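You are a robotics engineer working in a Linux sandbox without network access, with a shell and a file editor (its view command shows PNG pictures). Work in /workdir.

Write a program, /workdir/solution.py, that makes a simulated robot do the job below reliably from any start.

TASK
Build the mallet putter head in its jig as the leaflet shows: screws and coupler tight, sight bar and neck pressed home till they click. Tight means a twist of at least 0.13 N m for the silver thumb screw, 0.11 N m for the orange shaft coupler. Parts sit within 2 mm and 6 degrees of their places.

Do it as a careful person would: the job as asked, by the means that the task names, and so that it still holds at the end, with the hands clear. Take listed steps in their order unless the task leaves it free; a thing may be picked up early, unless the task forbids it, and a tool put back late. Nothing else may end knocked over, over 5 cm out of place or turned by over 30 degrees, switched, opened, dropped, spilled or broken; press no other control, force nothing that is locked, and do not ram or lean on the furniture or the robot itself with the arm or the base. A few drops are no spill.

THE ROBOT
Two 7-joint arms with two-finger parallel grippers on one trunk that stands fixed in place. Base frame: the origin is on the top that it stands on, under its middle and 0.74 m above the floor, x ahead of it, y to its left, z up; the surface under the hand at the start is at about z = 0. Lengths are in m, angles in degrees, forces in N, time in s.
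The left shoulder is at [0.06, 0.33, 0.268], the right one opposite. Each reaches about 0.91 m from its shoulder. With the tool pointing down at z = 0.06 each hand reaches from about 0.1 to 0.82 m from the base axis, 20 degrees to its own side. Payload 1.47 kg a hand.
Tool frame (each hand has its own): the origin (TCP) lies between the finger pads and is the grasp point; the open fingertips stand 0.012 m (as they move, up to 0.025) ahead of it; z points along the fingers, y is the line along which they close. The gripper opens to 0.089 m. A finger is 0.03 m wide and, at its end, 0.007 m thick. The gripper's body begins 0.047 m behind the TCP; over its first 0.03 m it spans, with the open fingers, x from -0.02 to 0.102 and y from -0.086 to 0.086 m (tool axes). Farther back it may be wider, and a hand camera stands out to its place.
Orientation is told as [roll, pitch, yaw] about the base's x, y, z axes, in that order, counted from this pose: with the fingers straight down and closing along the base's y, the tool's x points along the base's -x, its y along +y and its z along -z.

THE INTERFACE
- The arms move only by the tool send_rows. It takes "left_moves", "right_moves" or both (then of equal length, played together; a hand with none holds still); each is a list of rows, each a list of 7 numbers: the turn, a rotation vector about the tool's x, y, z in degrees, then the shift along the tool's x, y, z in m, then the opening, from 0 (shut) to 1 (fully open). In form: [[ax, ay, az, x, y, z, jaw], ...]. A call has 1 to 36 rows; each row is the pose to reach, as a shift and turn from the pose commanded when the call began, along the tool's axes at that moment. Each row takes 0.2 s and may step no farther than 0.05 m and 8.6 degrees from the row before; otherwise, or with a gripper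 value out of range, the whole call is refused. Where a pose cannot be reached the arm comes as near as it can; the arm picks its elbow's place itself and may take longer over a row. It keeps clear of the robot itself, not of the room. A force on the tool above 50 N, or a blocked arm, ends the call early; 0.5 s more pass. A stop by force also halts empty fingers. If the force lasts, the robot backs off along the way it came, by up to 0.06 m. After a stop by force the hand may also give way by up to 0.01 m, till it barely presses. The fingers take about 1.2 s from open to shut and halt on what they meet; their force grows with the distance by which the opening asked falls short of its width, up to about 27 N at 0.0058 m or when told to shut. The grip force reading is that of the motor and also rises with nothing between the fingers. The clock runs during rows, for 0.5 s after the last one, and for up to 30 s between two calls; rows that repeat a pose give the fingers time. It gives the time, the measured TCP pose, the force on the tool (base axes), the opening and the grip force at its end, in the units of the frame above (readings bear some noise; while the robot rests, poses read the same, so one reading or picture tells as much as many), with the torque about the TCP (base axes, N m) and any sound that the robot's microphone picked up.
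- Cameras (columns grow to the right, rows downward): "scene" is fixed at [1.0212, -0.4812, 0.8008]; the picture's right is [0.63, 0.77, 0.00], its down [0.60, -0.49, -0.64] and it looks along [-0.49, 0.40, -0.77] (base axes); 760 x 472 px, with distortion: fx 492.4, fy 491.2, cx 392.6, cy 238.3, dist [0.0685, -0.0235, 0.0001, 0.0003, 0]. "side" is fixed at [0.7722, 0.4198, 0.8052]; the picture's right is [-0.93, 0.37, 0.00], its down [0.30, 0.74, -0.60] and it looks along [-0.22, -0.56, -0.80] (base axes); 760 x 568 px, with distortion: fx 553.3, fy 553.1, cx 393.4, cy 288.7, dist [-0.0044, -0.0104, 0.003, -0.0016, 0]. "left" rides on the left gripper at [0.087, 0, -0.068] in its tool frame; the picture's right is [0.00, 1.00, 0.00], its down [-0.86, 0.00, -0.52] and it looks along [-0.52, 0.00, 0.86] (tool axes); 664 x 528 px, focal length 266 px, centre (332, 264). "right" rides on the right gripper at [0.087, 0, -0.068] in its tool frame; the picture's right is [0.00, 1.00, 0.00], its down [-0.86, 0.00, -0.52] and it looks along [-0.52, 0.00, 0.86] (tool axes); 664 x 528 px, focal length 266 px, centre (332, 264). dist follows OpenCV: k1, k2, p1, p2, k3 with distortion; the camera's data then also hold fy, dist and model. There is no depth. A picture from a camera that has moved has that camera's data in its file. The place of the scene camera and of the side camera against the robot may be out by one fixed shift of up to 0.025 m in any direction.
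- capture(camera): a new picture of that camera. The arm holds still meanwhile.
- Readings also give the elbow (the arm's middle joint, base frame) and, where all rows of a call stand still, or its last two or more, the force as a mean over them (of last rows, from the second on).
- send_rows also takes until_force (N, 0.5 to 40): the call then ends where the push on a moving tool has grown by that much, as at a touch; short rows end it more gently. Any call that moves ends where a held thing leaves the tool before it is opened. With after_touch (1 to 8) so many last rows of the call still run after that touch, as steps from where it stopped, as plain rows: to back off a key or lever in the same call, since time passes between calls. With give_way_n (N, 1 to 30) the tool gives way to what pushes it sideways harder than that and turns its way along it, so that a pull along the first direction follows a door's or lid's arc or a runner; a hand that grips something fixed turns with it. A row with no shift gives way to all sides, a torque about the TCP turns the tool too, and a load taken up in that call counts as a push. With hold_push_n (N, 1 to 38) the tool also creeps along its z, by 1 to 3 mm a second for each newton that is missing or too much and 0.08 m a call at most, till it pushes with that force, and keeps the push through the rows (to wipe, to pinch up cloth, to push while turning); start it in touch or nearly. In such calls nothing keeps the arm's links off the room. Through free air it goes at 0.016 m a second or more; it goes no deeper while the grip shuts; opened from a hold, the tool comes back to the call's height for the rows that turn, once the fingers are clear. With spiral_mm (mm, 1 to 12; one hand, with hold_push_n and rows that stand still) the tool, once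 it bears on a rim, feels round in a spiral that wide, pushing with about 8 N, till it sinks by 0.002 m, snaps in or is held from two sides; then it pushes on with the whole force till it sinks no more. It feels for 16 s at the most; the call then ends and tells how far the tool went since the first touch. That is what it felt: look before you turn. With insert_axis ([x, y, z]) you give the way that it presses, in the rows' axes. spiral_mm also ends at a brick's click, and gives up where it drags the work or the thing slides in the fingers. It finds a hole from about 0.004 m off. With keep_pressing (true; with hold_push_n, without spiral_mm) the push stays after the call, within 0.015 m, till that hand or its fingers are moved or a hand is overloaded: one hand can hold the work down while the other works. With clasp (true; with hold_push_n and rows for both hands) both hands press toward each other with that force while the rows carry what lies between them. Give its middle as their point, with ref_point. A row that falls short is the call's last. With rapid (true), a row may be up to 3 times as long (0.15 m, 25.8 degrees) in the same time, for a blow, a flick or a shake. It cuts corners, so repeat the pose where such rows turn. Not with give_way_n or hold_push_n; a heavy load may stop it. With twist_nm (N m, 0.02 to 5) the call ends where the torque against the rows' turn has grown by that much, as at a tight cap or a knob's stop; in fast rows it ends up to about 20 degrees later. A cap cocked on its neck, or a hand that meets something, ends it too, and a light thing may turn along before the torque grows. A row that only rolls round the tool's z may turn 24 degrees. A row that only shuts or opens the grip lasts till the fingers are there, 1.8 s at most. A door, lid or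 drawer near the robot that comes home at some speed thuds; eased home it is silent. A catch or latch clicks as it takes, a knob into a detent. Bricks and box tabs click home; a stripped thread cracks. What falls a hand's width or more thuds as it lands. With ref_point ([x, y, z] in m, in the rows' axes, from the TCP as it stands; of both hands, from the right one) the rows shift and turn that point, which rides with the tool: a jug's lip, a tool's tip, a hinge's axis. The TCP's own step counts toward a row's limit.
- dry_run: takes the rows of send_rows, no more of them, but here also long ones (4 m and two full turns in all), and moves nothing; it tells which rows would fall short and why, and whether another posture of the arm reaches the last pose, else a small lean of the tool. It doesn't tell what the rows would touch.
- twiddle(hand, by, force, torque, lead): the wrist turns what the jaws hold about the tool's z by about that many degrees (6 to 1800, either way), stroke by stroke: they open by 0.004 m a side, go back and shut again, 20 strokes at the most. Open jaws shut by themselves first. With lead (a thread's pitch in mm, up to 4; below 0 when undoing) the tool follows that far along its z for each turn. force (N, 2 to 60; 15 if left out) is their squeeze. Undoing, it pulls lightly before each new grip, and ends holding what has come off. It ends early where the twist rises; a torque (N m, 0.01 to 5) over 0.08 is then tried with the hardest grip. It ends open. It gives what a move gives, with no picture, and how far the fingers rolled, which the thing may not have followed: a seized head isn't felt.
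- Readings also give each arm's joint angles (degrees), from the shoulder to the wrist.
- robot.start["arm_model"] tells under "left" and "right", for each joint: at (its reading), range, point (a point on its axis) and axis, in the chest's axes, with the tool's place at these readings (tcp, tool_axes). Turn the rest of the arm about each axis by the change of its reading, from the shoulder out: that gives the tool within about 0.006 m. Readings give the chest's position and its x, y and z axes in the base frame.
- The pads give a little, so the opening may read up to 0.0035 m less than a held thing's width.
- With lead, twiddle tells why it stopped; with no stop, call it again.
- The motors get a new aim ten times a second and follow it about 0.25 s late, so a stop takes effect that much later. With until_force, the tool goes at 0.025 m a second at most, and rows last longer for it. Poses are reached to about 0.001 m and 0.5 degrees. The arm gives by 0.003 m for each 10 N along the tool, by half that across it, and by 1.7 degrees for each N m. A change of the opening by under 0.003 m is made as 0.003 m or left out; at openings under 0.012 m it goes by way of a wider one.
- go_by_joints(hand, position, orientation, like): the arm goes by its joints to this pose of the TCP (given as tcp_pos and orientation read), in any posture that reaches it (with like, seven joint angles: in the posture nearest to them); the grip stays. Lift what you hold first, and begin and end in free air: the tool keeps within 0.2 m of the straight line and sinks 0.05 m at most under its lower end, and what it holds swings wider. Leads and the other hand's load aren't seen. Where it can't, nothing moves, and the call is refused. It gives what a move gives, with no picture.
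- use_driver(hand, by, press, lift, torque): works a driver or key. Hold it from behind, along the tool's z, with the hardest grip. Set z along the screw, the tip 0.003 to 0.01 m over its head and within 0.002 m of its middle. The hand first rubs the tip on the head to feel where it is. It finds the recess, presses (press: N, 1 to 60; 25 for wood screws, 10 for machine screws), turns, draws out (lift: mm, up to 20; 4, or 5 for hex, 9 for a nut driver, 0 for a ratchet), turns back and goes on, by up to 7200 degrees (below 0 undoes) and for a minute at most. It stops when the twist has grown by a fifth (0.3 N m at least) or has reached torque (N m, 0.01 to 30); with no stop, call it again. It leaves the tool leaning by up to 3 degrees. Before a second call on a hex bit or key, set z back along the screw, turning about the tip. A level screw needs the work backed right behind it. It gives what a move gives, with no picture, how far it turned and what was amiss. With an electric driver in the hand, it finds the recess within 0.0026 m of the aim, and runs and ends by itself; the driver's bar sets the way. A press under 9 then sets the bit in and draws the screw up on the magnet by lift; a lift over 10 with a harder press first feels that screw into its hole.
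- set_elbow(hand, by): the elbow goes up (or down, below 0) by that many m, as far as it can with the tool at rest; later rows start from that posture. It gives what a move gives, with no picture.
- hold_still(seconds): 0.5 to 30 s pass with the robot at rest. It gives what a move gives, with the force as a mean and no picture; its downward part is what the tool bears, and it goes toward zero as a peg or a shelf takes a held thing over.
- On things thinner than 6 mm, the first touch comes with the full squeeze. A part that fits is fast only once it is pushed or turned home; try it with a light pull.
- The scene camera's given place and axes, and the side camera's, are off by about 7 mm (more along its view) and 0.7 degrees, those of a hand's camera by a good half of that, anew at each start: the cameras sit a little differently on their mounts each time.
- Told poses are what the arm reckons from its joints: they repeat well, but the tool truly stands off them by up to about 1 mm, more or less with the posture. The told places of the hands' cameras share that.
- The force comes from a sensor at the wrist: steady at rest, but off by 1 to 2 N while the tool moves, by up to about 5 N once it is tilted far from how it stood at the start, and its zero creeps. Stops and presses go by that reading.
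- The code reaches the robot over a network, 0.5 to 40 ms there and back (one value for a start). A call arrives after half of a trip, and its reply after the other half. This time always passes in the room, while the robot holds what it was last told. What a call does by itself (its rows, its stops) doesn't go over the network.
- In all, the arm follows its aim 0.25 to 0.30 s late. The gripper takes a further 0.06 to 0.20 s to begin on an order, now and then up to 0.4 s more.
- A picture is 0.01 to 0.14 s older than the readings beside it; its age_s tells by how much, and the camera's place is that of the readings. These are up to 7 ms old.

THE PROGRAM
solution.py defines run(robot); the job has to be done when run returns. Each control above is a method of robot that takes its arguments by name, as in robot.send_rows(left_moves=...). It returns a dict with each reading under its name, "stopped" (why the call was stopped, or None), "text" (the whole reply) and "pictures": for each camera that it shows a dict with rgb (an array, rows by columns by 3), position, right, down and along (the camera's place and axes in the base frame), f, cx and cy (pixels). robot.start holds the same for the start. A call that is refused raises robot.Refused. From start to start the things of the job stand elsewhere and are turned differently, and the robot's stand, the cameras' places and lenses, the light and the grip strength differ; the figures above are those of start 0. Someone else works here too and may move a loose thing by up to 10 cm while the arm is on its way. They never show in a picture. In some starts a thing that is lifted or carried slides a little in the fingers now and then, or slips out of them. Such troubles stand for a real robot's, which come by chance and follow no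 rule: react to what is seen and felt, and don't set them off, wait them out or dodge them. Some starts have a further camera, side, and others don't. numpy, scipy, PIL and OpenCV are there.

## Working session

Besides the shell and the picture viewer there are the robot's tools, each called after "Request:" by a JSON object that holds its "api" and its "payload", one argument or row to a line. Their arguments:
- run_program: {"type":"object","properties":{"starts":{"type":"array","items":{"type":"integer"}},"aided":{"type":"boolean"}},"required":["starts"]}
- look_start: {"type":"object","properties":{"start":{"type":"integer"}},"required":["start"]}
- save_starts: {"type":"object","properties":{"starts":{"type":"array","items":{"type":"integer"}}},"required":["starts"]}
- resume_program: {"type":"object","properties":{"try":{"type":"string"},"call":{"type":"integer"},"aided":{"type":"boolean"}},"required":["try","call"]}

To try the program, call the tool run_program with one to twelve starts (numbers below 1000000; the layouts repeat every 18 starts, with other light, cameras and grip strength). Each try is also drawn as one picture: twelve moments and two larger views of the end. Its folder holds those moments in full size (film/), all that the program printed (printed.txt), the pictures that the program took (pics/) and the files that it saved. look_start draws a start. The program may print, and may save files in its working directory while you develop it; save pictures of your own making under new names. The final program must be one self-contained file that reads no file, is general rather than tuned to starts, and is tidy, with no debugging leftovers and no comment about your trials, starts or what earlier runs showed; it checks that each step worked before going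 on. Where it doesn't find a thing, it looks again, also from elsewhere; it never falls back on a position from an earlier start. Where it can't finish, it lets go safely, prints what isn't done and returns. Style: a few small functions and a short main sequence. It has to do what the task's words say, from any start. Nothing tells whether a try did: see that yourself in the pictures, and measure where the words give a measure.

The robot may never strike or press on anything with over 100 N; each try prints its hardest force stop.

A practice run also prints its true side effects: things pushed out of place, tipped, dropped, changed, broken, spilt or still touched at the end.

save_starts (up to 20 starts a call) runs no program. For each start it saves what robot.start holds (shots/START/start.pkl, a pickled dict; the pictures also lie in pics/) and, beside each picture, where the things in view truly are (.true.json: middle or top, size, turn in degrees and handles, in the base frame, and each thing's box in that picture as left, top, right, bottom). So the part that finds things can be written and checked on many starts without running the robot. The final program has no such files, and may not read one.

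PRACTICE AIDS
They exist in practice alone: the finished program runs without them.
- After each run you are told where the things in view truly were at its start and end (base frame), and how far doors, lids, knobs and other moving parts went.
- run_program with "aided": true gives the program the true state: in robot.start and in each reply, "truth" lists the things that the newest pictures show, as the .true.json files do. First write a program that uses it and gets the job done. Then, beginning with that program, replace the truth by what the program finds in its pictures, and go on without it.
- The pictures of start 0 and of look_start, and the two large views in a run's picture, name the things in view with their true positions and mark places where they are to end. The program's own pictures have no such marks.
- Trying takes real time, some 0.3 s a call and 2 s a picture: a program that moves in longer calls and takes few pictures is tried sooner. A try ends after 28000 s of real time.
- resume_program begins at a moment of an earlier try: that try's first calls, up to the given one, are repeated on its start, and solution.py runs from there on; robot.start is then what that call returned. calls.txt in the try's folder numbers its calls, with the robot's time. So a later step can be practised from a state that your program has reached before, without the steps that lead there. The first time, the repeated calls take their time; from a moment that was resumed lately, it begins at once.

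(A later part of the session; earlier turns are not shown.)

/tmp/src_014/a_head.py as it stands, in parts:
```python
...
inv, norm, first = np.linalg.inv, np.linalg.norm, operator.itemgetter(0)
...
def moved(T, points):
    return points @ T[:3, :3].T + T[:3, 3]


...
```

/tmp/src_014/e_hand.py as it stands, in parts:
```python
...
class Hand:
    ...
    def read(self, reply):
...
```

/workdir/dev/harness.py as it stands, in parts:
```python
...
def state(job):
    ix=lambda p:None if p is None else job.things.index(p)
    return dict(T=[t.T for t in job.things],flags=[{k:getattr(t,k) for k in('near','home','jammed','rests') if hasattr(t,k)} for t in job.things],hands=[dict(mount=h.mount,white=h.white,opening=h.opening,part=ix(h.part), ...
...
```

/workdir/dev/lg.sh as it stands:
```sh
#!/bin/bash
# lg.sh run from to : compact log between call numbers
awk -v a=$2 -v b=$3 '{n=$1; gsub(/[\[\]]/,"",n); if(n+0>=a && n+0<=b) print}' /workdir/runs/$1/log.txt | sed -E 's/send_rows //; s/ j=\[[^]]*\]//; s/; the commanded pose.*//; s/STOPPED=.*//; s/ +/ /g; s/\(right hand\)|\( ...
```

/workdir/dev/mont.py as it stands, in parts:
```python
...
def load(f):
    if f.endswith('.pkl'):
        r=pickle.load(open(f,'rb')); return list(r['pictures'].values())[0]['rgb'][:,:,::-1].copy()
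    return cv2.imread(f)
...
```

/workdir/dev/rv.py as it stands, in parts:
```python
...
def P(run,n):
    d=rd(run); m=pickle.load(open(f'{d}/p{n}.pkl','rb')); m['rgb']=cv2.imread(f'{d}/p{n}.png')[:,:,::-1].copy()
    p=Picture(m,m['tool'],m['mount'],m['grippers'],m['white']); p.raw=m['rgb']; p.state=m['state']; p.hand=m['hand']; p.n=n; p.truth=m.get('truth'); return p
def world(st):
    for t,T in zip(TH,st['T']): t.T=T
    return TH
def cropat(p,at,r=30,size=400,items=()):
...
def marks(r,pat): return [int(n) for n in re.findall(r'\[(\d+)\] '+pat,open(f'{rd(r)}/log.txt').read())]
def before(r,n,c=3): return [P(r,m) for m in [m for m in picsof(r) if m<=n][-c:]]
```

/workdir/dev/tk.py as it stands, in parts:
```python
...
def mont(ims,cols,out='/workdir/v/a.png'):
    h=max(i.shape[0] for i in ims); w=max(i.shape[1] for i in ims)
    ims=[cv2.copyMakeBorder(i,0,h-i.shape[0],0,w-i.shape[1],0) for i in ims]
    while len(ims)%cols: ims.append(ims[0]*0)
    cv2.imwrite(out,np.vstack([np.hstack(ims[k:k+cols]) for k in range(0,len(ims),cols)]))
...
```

View /workdir/v/a.png

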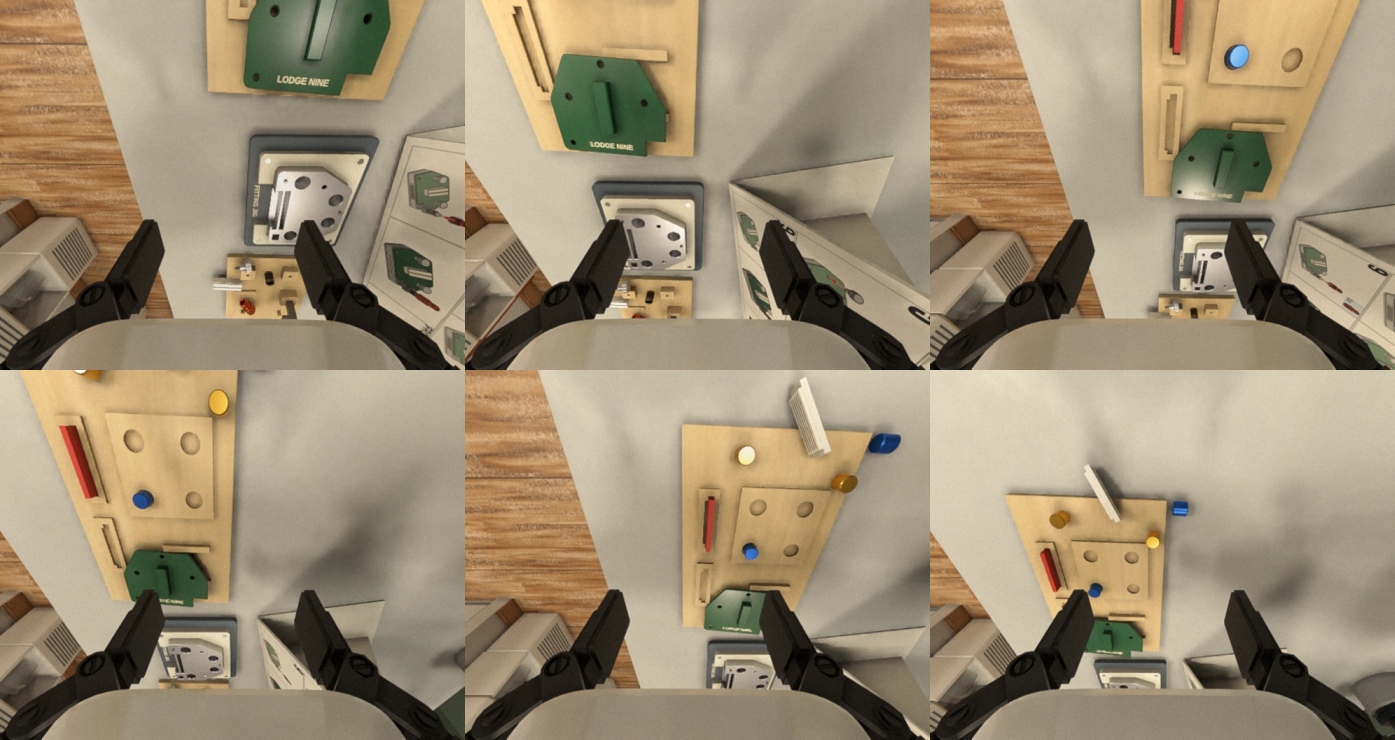

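```bash
cd /workdir; ls shots | tr '\n' ' '; cat > /tmp/c.py <<'E'
import json,glob,numpy as np
for n in range(18):
    th={}
    for f in sorted(glob.glob(f'shots/{n}/pics/*.true.json')):
        d=json.load(open(f)); d=d if isinstance(d,list) else d.get('things',d)
        for t in d: th[(t['name'],tuple(t['centre']))]=t
    th=list(th.values()); out=[]
    for b in th:
        if 'leaflet' in b['name']: out.append(f"LEAF {b['centre'][:2]} {b['size']} {b['yaw']}")
        if 'board' in b['name']:
            a=np.radians(b['yaw']-90); R=np.array([[np.cos(a),np.sin(a)],[-np.sin(a),np.cos(a)]])
            H=[(-20+i,-40+j) for i in(-25,25) for j in(-25,25)]+[(56.4,45),(56.4,-45)] if 'weight' in b['name'] else [(-30,-70),(40,-70),(40,0),(-34.5,65),(41,65)]
            for t in th:
                l=R@(np.array(t['centre'][:2])-b['centre'][:2])*1e3
                if t is not b and min(np.linalg.norm(l-h) for h in H)<9: out.append(f"{t['name'].split()[-1]} {l.round().astype(int)} z{t['centre'][2]} tilt{t.get('tilt')}")
    print(n,'; '.join(out))
E
python3 /tmp/c.py; dev/lg.sh 014_start26 335 660 200 | grep -v 'refine\|CHECKP' | grep -B6 -A3 FAILED | cut -c1-190
```

```text
0 1 10 11 12 13 14 15 16 17 2 3 4 5 6 7 8 9 0 LEAF [0.245, -0.021] [0.42, 0.193, 0.265] 103.0; insert [57 45] z0.017 tilt0
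1 LEAF [0.26, -0.008] [0.42, 0.193, 0.265] 81.0
2 LEAF [0.241, 0.073] [0.42, 0.193, 0.265] 91.0
3 LEAF [0.261, 0.069] [0.42, 0.193, 0.265] 100.0
4 bar [40 -5] z0.015 tilt0
5 LEAF [0.226, 0.02] [0.42, 0.193, 0.265] 99.0
6 LEAF [0.246, 0.108] [0.42, 0.193, 0.265] 88.0
7 LEAF [0.258, 0.196] [0.42, 0.193, 0.265] 92.0
8 LEAF [0.26, 0.154] [0.42, 0.193, 0.265] 79.0
9 LEAF [0.189, 0.02] [0.42, 0.193, 0.265] 87.0
10 LEAF [0.239, -0.116] [0.42, 0.193, 0.265] 90.0
11 LEAF [0.248, 0.039] [0.42, 0.193, 0.265] 90.0; insert [56 45] z0.017 tilt0
12 insert [56 45] z0.017 tilt0; LEAF [0.243, 0.059] [0.42, 0.193, 0.265] 79.0
13 LEAF [0.26, -0.025] [0.42, 0.193, 0.265] 98.0; insert [57 45] z0.017 tilt0
14 LEAF [0.296, 0.094] [0.42, 0.193, 0.265] 101.0
15 LEAF [0.265, -0.016] [0.42, 0.193, 0.265] 88.0; strip [ 55 -45] z0.017 tilt0
16 LEAF [0.252, -0.029] [0.42, 0.193, 0.265] 85.0
17 
[353] grip thumb screw left 6.3 w9.6+8 tilt90 at[-20.6 0. -0.5] final=False -> w19.4+8 tilt0 at[ 0. 0. 43.1] final=True
 354 t=667.5 l p=[479.9 424.3 57.4] o=[ -0.5 4.9 140.2] F=[ 0. 0.7 -0.5] M=[-0.1, 0.01, -0.02] w=17.9/0.1 
 355 t=669.2 l {'until_force': 5} p=[482. 423.2 32.3] o=[ -0.5 4.9 140.2] F=[ 0.4 0.6 -0.6] M=[-0.1, 0.06, -0.02] w=17.9/0.1 
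 356 t=671.0 l p=[482.3 423.2 32.4] o=[ 0. 4.8 140.3] F=[ 0.6 0.5 -0.4] M=[-0.09, 0.08, -0.02] w=9.9/27.7 
 357 t=672.4 l p=[481.6 423.3 52.6] o=[ 0. 4.8 140.3] F=[ 0.3 0.7 -0.9] M=[-0.12, 0.04, -0.02] w=9.9/28.0 
 358 t=674.1 l p=[486.3 386.5 146.9] o=[ 4. 7.1 152.4] F=[ 0.6 0.9 -0.1] M=[-0.15, 0.08, -0.02] w=0.0/21.9 heard: thud stopped in row 7 : the held thing left the tool
[358] FAILED Failed('the thumb screw slipped out of the fingers')
 359 t=675.6 l p=[482.7 391.5 191.7] o=[ 4.1 7.2 152.3] F=[ 0.4 0.5 -0.5] M=[-0.09, 0.07, -0.03] w=0.0/21.6 
 360 t=679.6 l p=[500.3 409.8 299.6] o=[ 0. 0.2 -89.9] F=[ 0.2 0.4 -0.7] M=[-0.06, 0.04, -0.01] w=0.0/21.8 
 361 t=681.9 l p=[619.7 206.1 129.8] o=[ -0.1 0. -90. ] F=[ 0.2 0.5 -0.7] M=[-0.07, 0.04, -0.01] w=88.3/0.1 
--
[394] locate thumb screw 1.21 [471.2 487.4 11.5] tilt 93.7 yaw 63.0 moved [-0.1 0.8 -0. ]
[394] grip thumb screw left 6.4 w9.6+8 tilt90 at[-20.6 0. -0.5] final=False -> w19.4+8 tilt0 at[ 0. 0. 43.1] final=True
 395 t=723.8 l p=[471.9 491.9 56.4] o=[ 5.2 3.7 143. ] F=[ 0.6 0.6 -0.4] M=[-0.11, 0.09, -0.01] w=17.6/0.0 
 396 t=725.5 l {'until_force': 5} p=[470.7 489.6 32.1] o=[ 5.2 3.7 143. ] F=[ 0.5 0.8 -0.3] M=[-0.13, 0.09, -0.01] w=17.6/0.0 
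 397 t=727.1 l p=[470.7 489.6 32.1] o=[ 5.2 3.7 143. ] F=[ 0.3 0.7 -0.3] M=[-0.13, 0.07, -0.01] w=9.9/26.9 
 398 t=728.4 l p=[471.8 489.3 52.2] o=[ 5.2 3.7 143. ] F=[ 0.5 0.7 -0.3] M=[-0.12, 0.08, -0.02] w=0.0/22.0 stopped in row 4 : the held thing left the tool
[398] FAILED Failed('the thumb screw slipped out of the fingers')
 399 t=729.9 l p=[472.2 494.4 97.4] o=[ 5.2 3.7 143. ] F=[ 0.6 0.6 -0.6] M=[-0.12, 0.09, -0.01] w=0.0/22.6 
 400 t=734.1 l p=[499.9 410.4 300. ] o=[ 0. 0.3 -90. ] F=[ 0.2 0.7 -0.5] M=[-0.11, 0.03, -0.01] w=0.0/22.8 
 401 t=736.5 go_by_joints l p=[500.3 410.6 299.7] o=[ 0.1 0. -90. ] F=[ 0.5 0.6 -0.4] M=[-0.1, 0.08, -0.01] w=0.0/22.8 
--
[484] locate sight bar 1.63 [614.3 177.8 8.4] tilt 1.2 yaw 31.4 moved [ 0.3 -0.1 -0.9]
[484] grip sight bar left 9.3 w18+5 tilt0 at[-14. 0. 28.8] final=True -> None
 485 t=1017.5 l p=[625.9 185.5 62.2] o=[ -0.1 0.1 -148.6] F=[ 0.2 0.5 -0.5] M=[-0.09, 0.02, -0.02] w=23.0/0.0 
 486 t=1019.2 l {'until_force': 5} p=[626.2 184.6 37.6] o=[ 0. 0.2 -148.6] F=[ 0.2 0.6 -0.7] M=[-0.11, 0.03, -0.01] w=23.0/0.1 
 487 t=1020.6 l p=[626.2 184.6 37.6] o=[ 0. 0.2 -148.6] F=[ 0.3 0.5 -0.5] M=[-0.09, 0.03, -0.01] w=17.9/27.8 
 488 t=1021.9 l p=[626.6 184.7 58. ] o=[ 0. 0.2 -148.6] F=[ 0.3 0.6 -0.8] M=[-0.1, 0.04, -0.02] w=0.0/15.8 stopped in row 4 : the held thing left the tool
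[488] FAILED Failed('the sight bar slipped out of the fingers')
 489 t=1023.2 l p=[626. 184.5 102.9] o=[ 0. 0.2 -148.6] F=[ 0.1 0.3 -0.9] M=[-0.06, 0.02, -0.01] w=0.0/21.5 
 490 t=1026.2 l p=[500. 410.5 299.5] o=[ -0.1 -0.3 -90.1] F=[ 0.2 0.5 -0.7] M=[-0.09, 0.02, -0.01] w=0.0/22.2 
 491 t=1029.3 l p=[620. 4.9 129.1] o=[ 0. 0.2 -90. ] F=[ 0.3 0.3 -0.6] M=[-0.06, 0.03, -0.01] w=89.0/0.1 
--
 548 t=1110.5 l {'until_force': 5} p=[501.7 264.8 69.6] o=[ -0.1 0.3 -179.5] F=[ 0.4 0.6 -0.7] M=[-0.11, 0.06, -0.01] w=21.8/0.0 
 549 t=1112.1 l p=[502.3 264.7 69.4] o=[ 0.1 0.1 -179.5] F=[ 0.4 0.5 -0.8] M=[-0.13, 0.06, -0.01] w=14.1/28.0 
 550 t=1113.4 l p=[502.1 264.7 90.1] o=[ 0. 0.1 -179.5] F=[ 0.2 0.4 -1.5] M=[-0.08, 0.05, -0.01] w=14.1/27.8 
 551 t=1115.8 l p=[492.5 43.3 123.2] o=[ 0. 0. -179.9] F=[ 0.2 0.4 -1.5] M=[-0.09, 0.05, -0.01] w=14.1/28.0 
 553 t=1117.0 l p=[492.5 123.6 123.4] o=[ 0. 0. -179.9] F=[ 0.1 0.5 -1.3] M=[-0.08, 0.03, -0.01] w=14.1/28.0 
 555 t=1118.0 l p=[553.2 83.4 123. ] o=[ 0. -0.2 -179.9] F=[ 0.4 0.6 -0.6] M=[-0.11, 0.05, -0.01] w=0.0/19.0 stopped in row 3 : the held thing left the tool
[555] FAILED Failed('the neck slipped out of the fingers')
 556 t=1119.4 l p=[552.9 82.8 168.3] o=[ 0. 0. -179.9] F=[ 0.1 0.5 -0.6] M=[-0.09, 0.02, 0.0] w=0.0/22.5 
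 557 t=1122.6 l p=[499.5 410.3 300.4] o=[ 0. 0.1 -90. ] F=[ 0.2 0.5 -0.7] M=[-0.1, 0.04, 0.0] w=0.0/22.8 
 558 t=1125.9 l p=[619. -97. 129.] o=[ 0. 0.2 -90.1] F=[ 0.3 0.4 -1.1] M=[-0.1, 0.05, -0.01] w=89.0/0.0 
--
[577] grip neck left 18.1 w11.5+5 tilt84 at[ 0. -22.1 22.3] final=False -> None
 578 t=1153.8 l p=[557.3 135.4 54.5] o=[ -18.4 4.5 -147.7] F=[ 0. 0. -1.1] M=[0.05, 0.0, -0.02] w=16.3/0.1 
 579 t=1155.5 l {'until_force': 5} p=[554.5 142.7 30.7] o=[ -18.4 4.5 -147.8] F=[ 0.1 0.1 -1.2] M=[0.06, 0.03, -0.01] w=16.3/0.1 
 580 t=1156.9 l p=[554.6 142.6 30.9] o=[ -18.4 4.5 -147.8] F=[ 0.3 -0.2 -0.8] M=[0.05, 0.01, -0.02] w=12.2/27.7 
 581 t=1158.2 l p=[554.8 142.2 50.7] o=[ -18.4 4.5 -147.8] F=[-0.1 0.1 -1.9] M=[0.03, 0.01, -0.02] w=12.2/28.0 
 582 t=1160.3 l p=[476.8 319.2 86.8] o=[ -7.4 -1.8 -147. ] F=[ 0.2 0.6 -0.9] M=[-0.07, 0.04, 0.0] w=0.0/22.8 stopped in row 7 : the held thing left the tool
[582] FAILED Failed('the neck slipped out of the fingers')
 583 t=1161.9 l p=[481. 314.6 131.4] o=[ -7.5 -1.8 -147. ] F=[ 0.3 0.4 -0.9] M=[-0.07, 0.05, 0.0] w=0.0/22.7 
 584 t=1164.4 l p=[499.9 410. 299.7] o=[ 0.1 -0.3 -90. ] F=[ 0.2 0.7 -0.7] M=[-0.11, 0.03, 0.0] w=0.0/22.9 
 585 t=1167.4 go_by_joints l p=[500.1 410. 300.3] o=[ 0.1 0.3 -90. ] F=[ 0.4 0.5 -0.9] M=[-0.09, 0.05, -0.01] w=0.0/22.4 
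--
 651 t=1257.1 l p=[433.5 489. 62.8] o=[ -1.8 4.7 159.9] F=[ 0.4 0.6 -1.5] M=[-0.09, 0.05, -0.01] w=14.1/28.0 
 652 t=1258.5 l p=[448.4 499.3 54.4] o=[ 0.1 -18.1 159.7] F=[ 0.2 0.4 -2.1] M=[-0.05, 0.05, 0.02] w=14.1/27.6 
 653 t=1259.9 l {'until_force': 2.5} p=[448.6 499.4 43.2] o=[ 0.1 -18. 159.7] F=[ 0.2 0.2 -0.5] M=[-0.04, 0.07, 0.01] w=14.1/27.8 stopped in row 2 : FORCE
 654 t=1261.3 l p=[448.6 499.4 43.2] o=[ 0.1 -18. 159.7] F=[ 0.3 0.2 -0.9] M=[-0.02, 0.07, 0.01] w=21.8/0.1 
 655 t=1262.6 l p=[460.2 495.3 81.8] o=[ 0. -18. 159.7] F=[ 0. 0.4 -1.4] M=[-0.05, 0.05, 0.01] w=21.8/0.0 
[655] PUT ASIDE
[655] FAILED Failed('the neck cannot be turned upright')
[655] END by limit
[655] END ['neck', 'ferrule', 'coupler'] real 2540 rss 296
```

```bash
cd /workdir; for s in 25 35 26 31 12; do echo == $s; grep -B1 'slipped' runs/014_start$s/log.txt | grep -v FAILED | grep -v '^--' | sed -E 's/ F=.*w=/ w=/; s/ j=\[[^]]*\]//; s/; the commanded.*//' | cut -c1-170; done; dev/lg.sh 014_start26 556 660 170 | grep -v '^ *[0-9]* t=' | grep -v CHECKP;  dev/lg.sh 014_start25 424 480 170 | grep -v '^ *[0-9]* t=' | grep -v CHECKP
```

```text
== 25
  98 t=144.2 send_rows r  p=[ 652.9 -253.6   59.3] o=[  5.  -12.4 160.9] w=0.0/22.5 stopped in row 4 (right hand): the held thing left the tool
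  423 t=919.8 send_rows l  p=[503.8 363.1  89.8] o=[   0.1    0.1 -179.7] w=0.0/17.5 stopped in row 4 (left hand): the held thing left the tool
== 35
  569 t=1174.3 send_rows l  p=[522.  218.4 166.9] o=[  1.3 -20.9 -78.7] w=0.0/20.5 stopped in row 9 (left hand): the held thing left the tool
== 26
  358 t=674.1 send_rows l  p=[486.3 386.5 146.9] o=[  4.    7.1 152.4] w=0.0/21.9 heard: thud stopped in row 7 (left hand): the held thing left the tool
  398 t=728.4 send_rows l  p=[471.8 489.3  52.2] o=[  5.2   3.7 143. ] w=0.0/22.0 stopped in row 4 (left hand): the held thing left the tool
  488 t=1021.9 send_rows l  p=[626.6 184.7  58. ] o=[   0.     0.2 -148.6] w=0.0/15.8 stopped in row 4 (left hand): the held thing left the tool
  555 t=1118.0 send_rows l  p=[553.2  83.4 123. ] o=[   0.    -0.2 -179.9] w=0.0/19.0 stopped in row 3 (left hand): the held thing left the tool
  582 t=1160.3 send_rows l  p=[476.8 319.2  86.8] o=[  -7.4   -1.8 -147. ] w=0.0/22.8 stopped in row 7 (left hand): the held thing left the tool
== 31
  377 t=509.2 send_rows l  p=[527.5 471.2  52.4] o=[ -0.7   3.4 130.8] w=0.0/20.5 stopped in row 4 (left hand): the held thing left the tool
  418 t=570.2 send_rows l  p=[553.9 454.1 146.5] o=[  0.6   1.3 123.9] w=0.0/22.4 heard: thud stopped in row 5 (left hand): the held thing left the tool
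  664 t=1312.0 send_rows l  p=[501.5 274.7  58.9] o=[  0.1   0.3 -91.4] w=1.2/1.5 stopped in row 4 (left hand): the held thing left the tool
== 12
  399 t=759.5 send_rows l  p=[519.8 312.4 152.3] o=[ 14.9   4.4 173.8] w=0.0/22.7 heard: thud stopped in row 11 (left hand): the held thing left the tool
[571] find neck 1.38 [534.7 139.7 7.4] tilt 82.0 yaw -57.5
[571] grip neck left 17.2 w11.5+5 tilt84 at[ 0. -23.6 22.5] final=False -> None
[577] locate neck 1.25 [535.4 139.6 6.4] tilt 80.1 yaw -56.1 moved [0.4 0.3 0.1]
[577] grip neck left 18.1 w11.5+5 tilt84 at[ 0. -22.1 22.3] final=False -> None
[582] FAILED Failed('the neck slipped out of the fingers')
[599] find neck 1.37 [463.1 251.1 8.6] tilt 61.0 yaw -23.9
[599] grip neck left 14.7 w13.6+8 tilt60 at[-22.3 0. 50.1] final=False -> None
[605] locate neck 1.35 [463.1 251.4 8.1] tilt 61.0 yaw -21.0 moved [-0. 0.1 -0.6]
[605] grip neck left 15.1 w13.6+8 tilt60 at[-22.3 0. 50.1] final=False -> None
[613] PUT ASIDE
[613] grip neck left 28.0 w13.6+8 tilt90 at[-23.8 0. 39. ] final=False -> None
[619] locate neck 1.19 [401.7 472.6 3.4] tilt 66.8 yaw -18.0 moved [-5.8 2.5 0. ]
[619] grip neck left 29.1 w13.6+8 tilt72 at[-22.7 0. 45.4] final=False -> None
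[627] PUT ASIDE
[627] grip neck left 28.0 w13.6+8 tilt90 at[-23.8 0. 39. ] final=False -> None
[633] locate neck 1.22 [400.8 487. 2.6] tilt 66.6 yaw -18.5 moved [-6.7 2. -1. ]
[633] grip neck left 29.1 w13.6+8 tilt72 at[-22.7 0. 45.4] final=False -> None
[641] PUT ASIDE
[641] grip neck left 28.0 w13.6+8 tilt90 at[-23.8 0. 39. ] final=False -> None
[647] locate neck 1.05 [403.4 501.2 4.4] tilt 67.1 yaw -15.9 moved [-3.9 1.4 0.9]
[647] grip neck left 29.1 w13.6+8 tilt72 at[-22.7 0. 45.4] final=False -> None
[655] PUT ASIDE
[655] FAILED Failed('the neck cannot be turned upright')
[655] END by limit
[655] END ['neck', 'ferrule', 'coupler'] real 2540 rss 296
[439] find neck 1.12 [511.1 363.7 12.3] tilt 4.3 yaw 3.9
[439] grip neck left 0.6 w13.6+8 tilt0 at[-8. 0. 59.8] final=True -> None
[445] locate neck 1.20 [510.8 364.2 11.7] tilt 4.7 yaw -0.0 moved [-0.1 -0. -0.7]
[445] grip neck left 0.6 w13.6+8 tilt0 at[-8. 0. 59.8] final=True -> None
[455] refine in line_up share 0.58 n=2302 moved [-0.1 -0.4 0.4] [ 0. -0. 0.] [530.2 139.9 0.4] tilt 0.0 yaw -0.0
[455] in_fingers neck 0.24 slid [-2.7 0.3 6.4] [ -0.4 -15.8 -0.1]
[456] tool [553.4 182.9 78.5] short 0
[460] grip ferrule left 8.2 w14.6+8 tilt90 at[20.8 0. 26.5] final=False -> w14.6+8 tilt0 at[ 0. 0. 34.8] final=True
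[466] locate ferrule 1.17 [453.4 354.8 7.2] tilt 88.4 yaw 22.9 moved [-0.2 -0.4 0.3]
[466] grip ferrule left 8.2 w14.6+8 tilt90 at[20.8 0. 26.5] final=False -> w14.6+8 tilt0 at[ 0. 0. 34.8] final=True
[479] in_fingers ferrule 1.33 slid [0.2 0. 0.8] [ 0. 0.8 -0.1]
```

```bash
cd /workdir; grep -h in_fingers runs/014*/log.txt | sed -E 's/^\[[0-9]+\] in_fingers //' | awk '{n=$1; if($2 !~ /^[0-9]/){s=$3} else s=$2; a[n]=a[n]" "s} END{for(k in a) print k,a[k]}'; dev/lg.sh 014_start34 400 490 190 | grep -v CHECKP | grep -v ' w=88' | sed -E 's/ M=\[[^]]*\]//'
```

```text
crown  0.82 1.02 1.04 1.15 0.99 1.20 1.25 0.74
gold  1.09 1.45 1.19 1.19 1.18 1.31 1.52 1.18 1.34 1.42 1.58 1.48 1.55 1.56 1.30 1.30 1.28
coupler  1.17 1.06 1.09 1.25 1.21 1.07 1.32 1.27 1.34 1.25 1.28 1.25 1.16 1.20
damper  1.02 0.97 1.38 1.01 1.17 1.12 0.98 1.11 1.10 1.16 1.10 1.05
thumb  1.40 1.11 1.68 1.31 1.24 1.03 1.23 1.04 1.46 1.29 1.41 1.21 1.38 0.88 1.22 1.37 1.34 1.34 1.61 1.36 1.46 1.40 1.50 1.38 1.47 1.33 1.55 1.51 1.44 1.11 1.43 1.40
ferrule  1.11 0.95 1.02 1.33 0.92 1.29 1.17 1.22 1.14
neck  0.25 0.26 0.24 0.37 0.31 0.33 0.27
sight  0.73 0.75 0.60 0.91 1.22 0.81 0.83 0.56 0.38 0.35 0.35 1.09 1.01 0.74
blue  1.43 1.30 1.44 1.26 1.35 1.45 1.63 1.37 1.54 1.63 1.74 1.40 1.57 1.26 1.38 1.56 1.60 1.45 1.09 1.67
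face  0.31 0.72 0.47 0.67 0.34 0.46 0.30 0.67 0.75 0.68 0.40
[405] locate sight bar 1.46 [582.9 91.6 9.3] tilt 94.5 yaw 179.0 moved [-0.1 0.6 0. ]
[405] grip sight bar left 5.7 w50+8 tilt96 at[ 0. 17.8 -0.9] final=False -> w18+8 tilt0 at[ 0. 0. 28.8] final=True
 406 t=918.7 l p=[584.3 91. 52.3] o=[ -0.6 1.4 -90.9] F=[ 0.3 0.4 -0.1] w=58.0/0.1 
 407 t=920.4 l {'until_force': 5} p=[583. 91.4 26.8] o=[ -0.6 1.4 -90.9] F=[0.1 0.5 0.1] w=58.0/0.1 
 408 t=922.0 l p=[583. 91.4 27. ] o=[ -0.6 1.4 -90.9] F=[0.1 0.3 0.4] w=50.1/26.8 
 409 t=923.1 l p=[583.6 91.1 47.6] o=[ -0.6 1.4 -90.9] F=[ 0.1 -0.1 -0.5] w=50.1/27.4 
 410 t=930.1 l p=[530.6 -10.1 149.9] o=[ 53.7 33.4 126.7] F=[ 0.1 0.8 -0.1] w=50.1/27.5 
 419 t=943.6 l p=[530.7 -10.2 150. ] o=[ 53.7 33.3 126.7] F=[ 0. 0.2 -0.5] w=50.1/27.8 
[419] in_fingers sight bar 0.56 slid [ 2.1 0.1 -1.5] [-0.2 3.1 -0.2]
 420 t=945.5 r p=[544.4 -59.7 165.3] o=[48. 42.2 0.1] F=[ 0. -0.3 -2.9] w=26.4/0.1 
 421 t=947.1 r {'until_force': 5} p=[535.8 -44.2 155.1] o=[48. 42.2 0.1] F=[ 0. -0.4 -2.8] w=26.4/0.0 
 422 t=948.4 r p=[536. -43.9 155.4] o=[47.9 42.3 -0.5] F=[ 1.3 1.1 -1.3] w=18.5/27.5 
 423 t=949.5 l p=[531. -10.8 150.5] o=[ 53.4 33.3 126.5] F=[ 0.2 0.5 -0.2] w=58.4/0.2 
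 424 t=950.9 l p=[548.8 19.5 170.7] o=[ 53.4 33.2 126.6] F=[ 0.4 0.1 -0.4] w=58.4/0.1 
 425 t=952.0 l p=[571.2 56.6 195.4] o=[ 53.4 33.2 126.6] F=[ 0.3 0.6 -0.2] w=58.4/0.1 
 426 t=958.3 l p=[499.7 360.4 298.5] o=[ 0. -0.4 -89.8] F=[-0.6 0.2 -0.4] w=58.4/0.1 
 427 t=961.6 go_by_joints l p=[500.2 360.1 299.8] o=[ 0.1 -0.1 -90.1] F=[ 0. 0.3 -0.3] w=58.4/0.1 
 428 t=968.3 r p=[463.9 -50.2 93.2] o=[ -0.2 -0.1 -179.8] F=[-0.7 0.3 -1. ] w=18.5/28.1 
 430 t=969.5 r p=[463.8 30.2 93.1] o=[ 0. 0. 180.] F=[-0.7 0.3 -1.1] w=18.5/28.2 
 432 t=970.7 r p=[524.2 -10.4 92.7] o=[ 0.1 -0.1 179.9] F=[-0.7 0.6 -0.8] w=18.5/27.3 
[433] refine in line_up share 0.51 n=1194 moved [ 1. -0.3 0.1] [ 0. -0. 0.6] [531.4 -10.6 31.1] tilt 0.0 yaw 0.6
[433] in_fingers sight bar 0.38 slid [-0.2 0.2 -0.5] [ 0.4 2.1 -0.7]
 434 t=972.3 r p=[524.9 -11.1 75.6] o=[ 0.1 0. -179.6] F=[-0.7 0.4 -0.9] w=18.5/27.8 
[434] tool [525.1 -10.7 63.6] short 0
 435 t=973.4 r {'until_force': 4} p=[524.9 -11.2 71.5] o=[ 0.1 0. -179.5] F=[-0.8 0.6 -0.9] w=17.9/28.0 stopped in row 1 : FORCE
 436 t=990.5 r {'hold_push_n': 8, 'spiral_mm': 4} p=[526.3 -12.2 70.8] o=[ -0.3 0.1 179.9] F=[0.3 3.1 6.5] w=17.9/28.0 the right tool went since the first touch: [0.0
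[436] FAILED Failed('the sight bar did not go in')
 437 t=992.0 r p=[525.3 -14. 112.7] o=[ -0.3 0. -179.6] F=[-0.9 0.6 -0.9] w=17.9/27.9 
 438 t=995.2 r p=[ 500.3 -379. 302. ] o=[ 0. 0.2 90.4] F=[-1.1 0.7 -1. ] w=17.9/27.7 
 439 t=998.3 r p=[467.2 -50.7 92.1] o=[ 0.1 0. -179.8] F=[-0.8 0.5 -0.9] w=17.9/27.7 
 441 t=999.5 r p=[464.5 29. 93.7] o=[ 0.1 0. -179.3] F=[-0.8 0.5 -1. ] w=17.9/28.5 
 443 t=1000.7 r p=[525.5 -11.6 93.4] o=[ 0.1 0. -179.4] F=[-0.9 0.6 -1.1] w=17.9/27.7 
[444] refine in line_up share 0.58 n=1187 moved [-0.2 0.6 0. ] [ 0. -0. 0.1] [531.2 -10. 31. ] tilt 0.0 yaw 0.7
[444] in_fingers sight bar 0.35 slid [ 0.1 -0.2 -0.8] [-0.1 1.3 0.1]
 445 t=1002.3 r p=[524.7 -9.8 74.7] o=[ -0.3 -0.1 -179.3] F=[-0.5 0.6 -1.4] w=17.9/27.6 
[445] tool [524.9 -10.1 63.6] short 0
 446 t=1003.4 r {'until_force': 4} p=[524.6 -9.2 70.8] o=[ -0.3 0. -179.3] F=[-0.8 0.3 -1. ] w=17.9/28.1 stopped in row 2 : FORCE
 447 t=1020.5 r {'hold_push_n': 8, 'spiral_mm': 4} p=[525.9 -9.5 70.5] o=[ -0.6 0. 180. ] F=[-2.1 0.8 8.7] w=17.9/28.2 the right tool went since the first touch: [-0.0
[447] FAILED Failed('the sight bar did not go in')
 448 t=1022.1 r p=[525.1 -10.3 111.4] o=[ -0.2 0. -179.3] F=[-1.2 0.4 -0.9] w=17.9/27.4 
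 449 t=1025.2 r p=[ 499.7 -380.2 299.9] o=[ 0. -0.2 89.9] F=[-1.1 0.5 -1. ] w=17.9/28.0 
 450 t=1028.4 r p=[464.5 -50.5 93.4] o=[ 0.1 0. -179.5] F=[-0.9 0.3 -1. ] w=17.9/28.0 
 452 t=1029.5 r p=[464.8 29.3 92.5] o=[ 0. 0. -179.2] F=[-0.8 0.3 -0.8] w=17.9/27.2 
 454 t=1030.7 r p=[525. -10.5 92.3] o=[ 0.1 0. -179.2] F=[-0.8 0.3 -1. ] w=17.9/27.5 
[455] refine in line_up share 0.51 n=1190 moved [-0.1 -0.2 0.3] [ 0. -0. -0.] [531.1 -10.2 31.3] tilt 0.0 yaw 0.7
[455] in_fingers sight bar 0.35 slid [-2.4 -0.5 6.6] [-0.3 14.8 -0.2]
 456 t=1032.3 r p=[525. -10.1 75.3] o=[ 0. 0. -179.2] F=[-0.8 0.1 -0.8] w=17.9/27.4 
[456] tool [524.8 -10.3 63.6] short 0
 457 t=1033.5 r {'until_force': 4} p=[525.3 -9.9 70.4] o=[ 0. 0. -179.2] F=[-1.1 0.2 -0.8] w=17.9/28.0 stopped in row 2 : FORCE
 458 t=1050.7 r {'hold_push_n': 8, 'spiral_mm': 4} p=[525.4 -10.2 70.1] o=[ -0.3 0.2 -178.7] F=[-0.7 2. 6.6] w=17.9/27.2 the right tool went since the first touch: [-0
[458] FAILED Failed('the sight bar did not go in')
 459 t=1052.0 r p=[525.8 -11.5 112.8] o=[ -0.3 0.2 -178.7] F=[-0.5 0.6 -0.9] w=17.9/27.0 
 460 t=1055.1 r p=[ 498. -380.2 299.9] o=[ 0. 0. 89.7] F=[-1. 0.2 -1.3] w=17.9/28.0 
 461 t=1057.5 r p=[ 504.8 -479.5 40.5] o=[ 0. 0. 89.8] F=[-0.9 0.6 -1. ] w=17.9/27.3 
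 462 t=1059.1 r {'until_force': 2.5} p=[ 505.5 -480. 26.2] o=[ 0. 0. 89.8] F=[-1. 0.3 -0.5] w=17.9/27.8 stopped in row 2 : FORCE
 463 t=1060.4 r p=[ 505.6 -480. 26.2] o=[ 0. 0. 89.8] F=[-0.9 0.4 -1. ] w=26.0/0.0 
 464 t=1061.8 r p=[ 505.3 -479.8 66. ] o=[ 0. 0. 89.8] F=[-0.9 0.4 -0.8] w=26.0/0.0 
[464] PUT ASIDE
[464] grip sight bar right 0.4 w18+8 tilt0 at[ 0. 0. 28.8] final=True -> None
[470] locate sight bar 0.87 [ 505.8 -479.8 12.1] tilt 179.9 yaw 89.9 moved [0.3 0.5 2.5]
[470] grip sight bar right 5.1 w50+8 tilt180 at[ 0. -0. -13.9] final=False -> w18+8 tilt0 at[ 0. 0. 28.8] final=True
 471 t=1073.6 r p=[ 506.3 -479.3 51.4] o=[ 0. 0.2 179.7] F=[-0.9 0.5 -0.8] w=58.4/0.0 
 472 t=1075.4 r {'until_force': 5} p=[ 506.3 -480.3 25.9] o=[ -0.1 0.1 179.8] F=[-1. 0.4 -0.7] w=58.4/0.1 
 473 t=1076.7 r p=[ 506. -480.4 26. ] o=[ 0. 0.1 179.8] F=[-0.9 0.5 -0.6] w=50.1/27.6 
 474 t=1077.8 r p=[ 505.3 -480. 46.2] o=[ -0.1 0.1 179.8] F=[-0.7 0.5 -1.4] w=50.1/27.4 
 475 t=1083.2 r p=[530. -9.8 170.9] o=[-90.3 59.8 179.7] F=[ 0.4 0.7 -2.6] w=50.1/26.9 
 483 t=1092.6 r p=[530. -10.1 170.8] o=[-90.1 59.8 179.8] F=[ 0.3 1. -2.7] w=50.1/27.2 
[483] in_fingers sight bar 1.09 slid [-1.5 -0.7 0. ] [-0.7 0.2 0.2]
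 484 t=1094.6 l p=[530.3 52.9 170.2] o=[ 89.9 -30.6 179.2] F=[-0.2 0.4 0.2] w=26.4/0.1 
 485 t=1096.2 l {'until_force': 5} p=[528.3 32.3 169.2] o=[ 90.5 -30.4 178.9] F=[ 0.2 0.5 -0.2] w=26.4/0.0 
 486 t=1097.9 l p=[528.6 32.4 169.7] o=[ 90.5 -30.4 178.9] F=[1.1 0.8 1.7] w=17.9/27.6 
 487 t=1099.2 r p=[530.2 -9.8 171.2] o=[ -89.9 59.8 -180. ] F=[ 0.3 0.8 -2.6] w=58.4/0.0 
 488 t=1100.6 r p=[529.6 -49.8 171.1] o=[ -89.9 59.8 -180. ] F=[ 0.4 0.9 -2.3] w=58.4/0.0 
 489 t=1101.7 r p=[ 529.7 -100.4 171.4] o=[ -89.9 59.8 -180. ] F=[ 0.4 0.7 -2.5] w=58.4/0.0 
 490 t=1108.4 r p=[ 501. -380.1 299.7] o=[-0.1 -0.1 90.2] F=[-0.9 0.6 -0.9] w=58.4/0.0 
```

```bash
cd /workdir; cat > /tmp/a.py <<'E'
exec(open('/workdir/dev/rv.py').read())
R='014_start34'
ims=[]
T=None
for n in (401,403,405):
    p=P(R,n); W=world(p.state); ims.append(cropat(p,W[12].centre,38,380))
for n in (414,416,418):
    p=P(R,n); ims.append(cropat(p,(540,-30,140),45,380))
for R,pat in (('014_start34','in_fingers sight bar'),('014_start28','in_fingers neck'),('014_start28','in_fingers face'),('014_start20','in_fingers neck'),('014_start20','in_fingers face'),('014_start35','in_fingers face')):
    n=marks(R,pat)[1 if 'sight' in pat else 0]; p=before(R,n,1)[0]; W=world(p.state); h=p.state['hands'][p.hand=='right']; part=W[h['part']]; T=p.tool@inv(h['grip'][1])
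    ims.append(cropat(p,moved(T,part.shape.centre),45,380,[(part.shape,T)]))
mont(ims,3)
E
timeout 200 python3 /tmp/a.py
```

```text
Traceback (most recent call last):
  File "/tmp/a.py", line 10, in <module>
    n=marks(R,pat)[1 if 'sight' in pat else 0]; p=before(R,n,1)[0]; W=world(p.state); h=p.state['hands'][p.hand=='right']; part=W[h['part']]; T=p.tool@inv(h['grip'][1])
                                                                                                                                ~^^^^^^^^^^^
TypeError: list indices must be integers or slices, not NoneType
```

```bash
cd /workdir; sed -i 's/n=marks(R,pat)\[1 if .sight. in pat else 0\]/n=marks(R,pat)[1 if "sight" in pat else -1]/' /tmp/a.py; timeout 200 python3 /tmp/a.py
```

```text
(no output)
```

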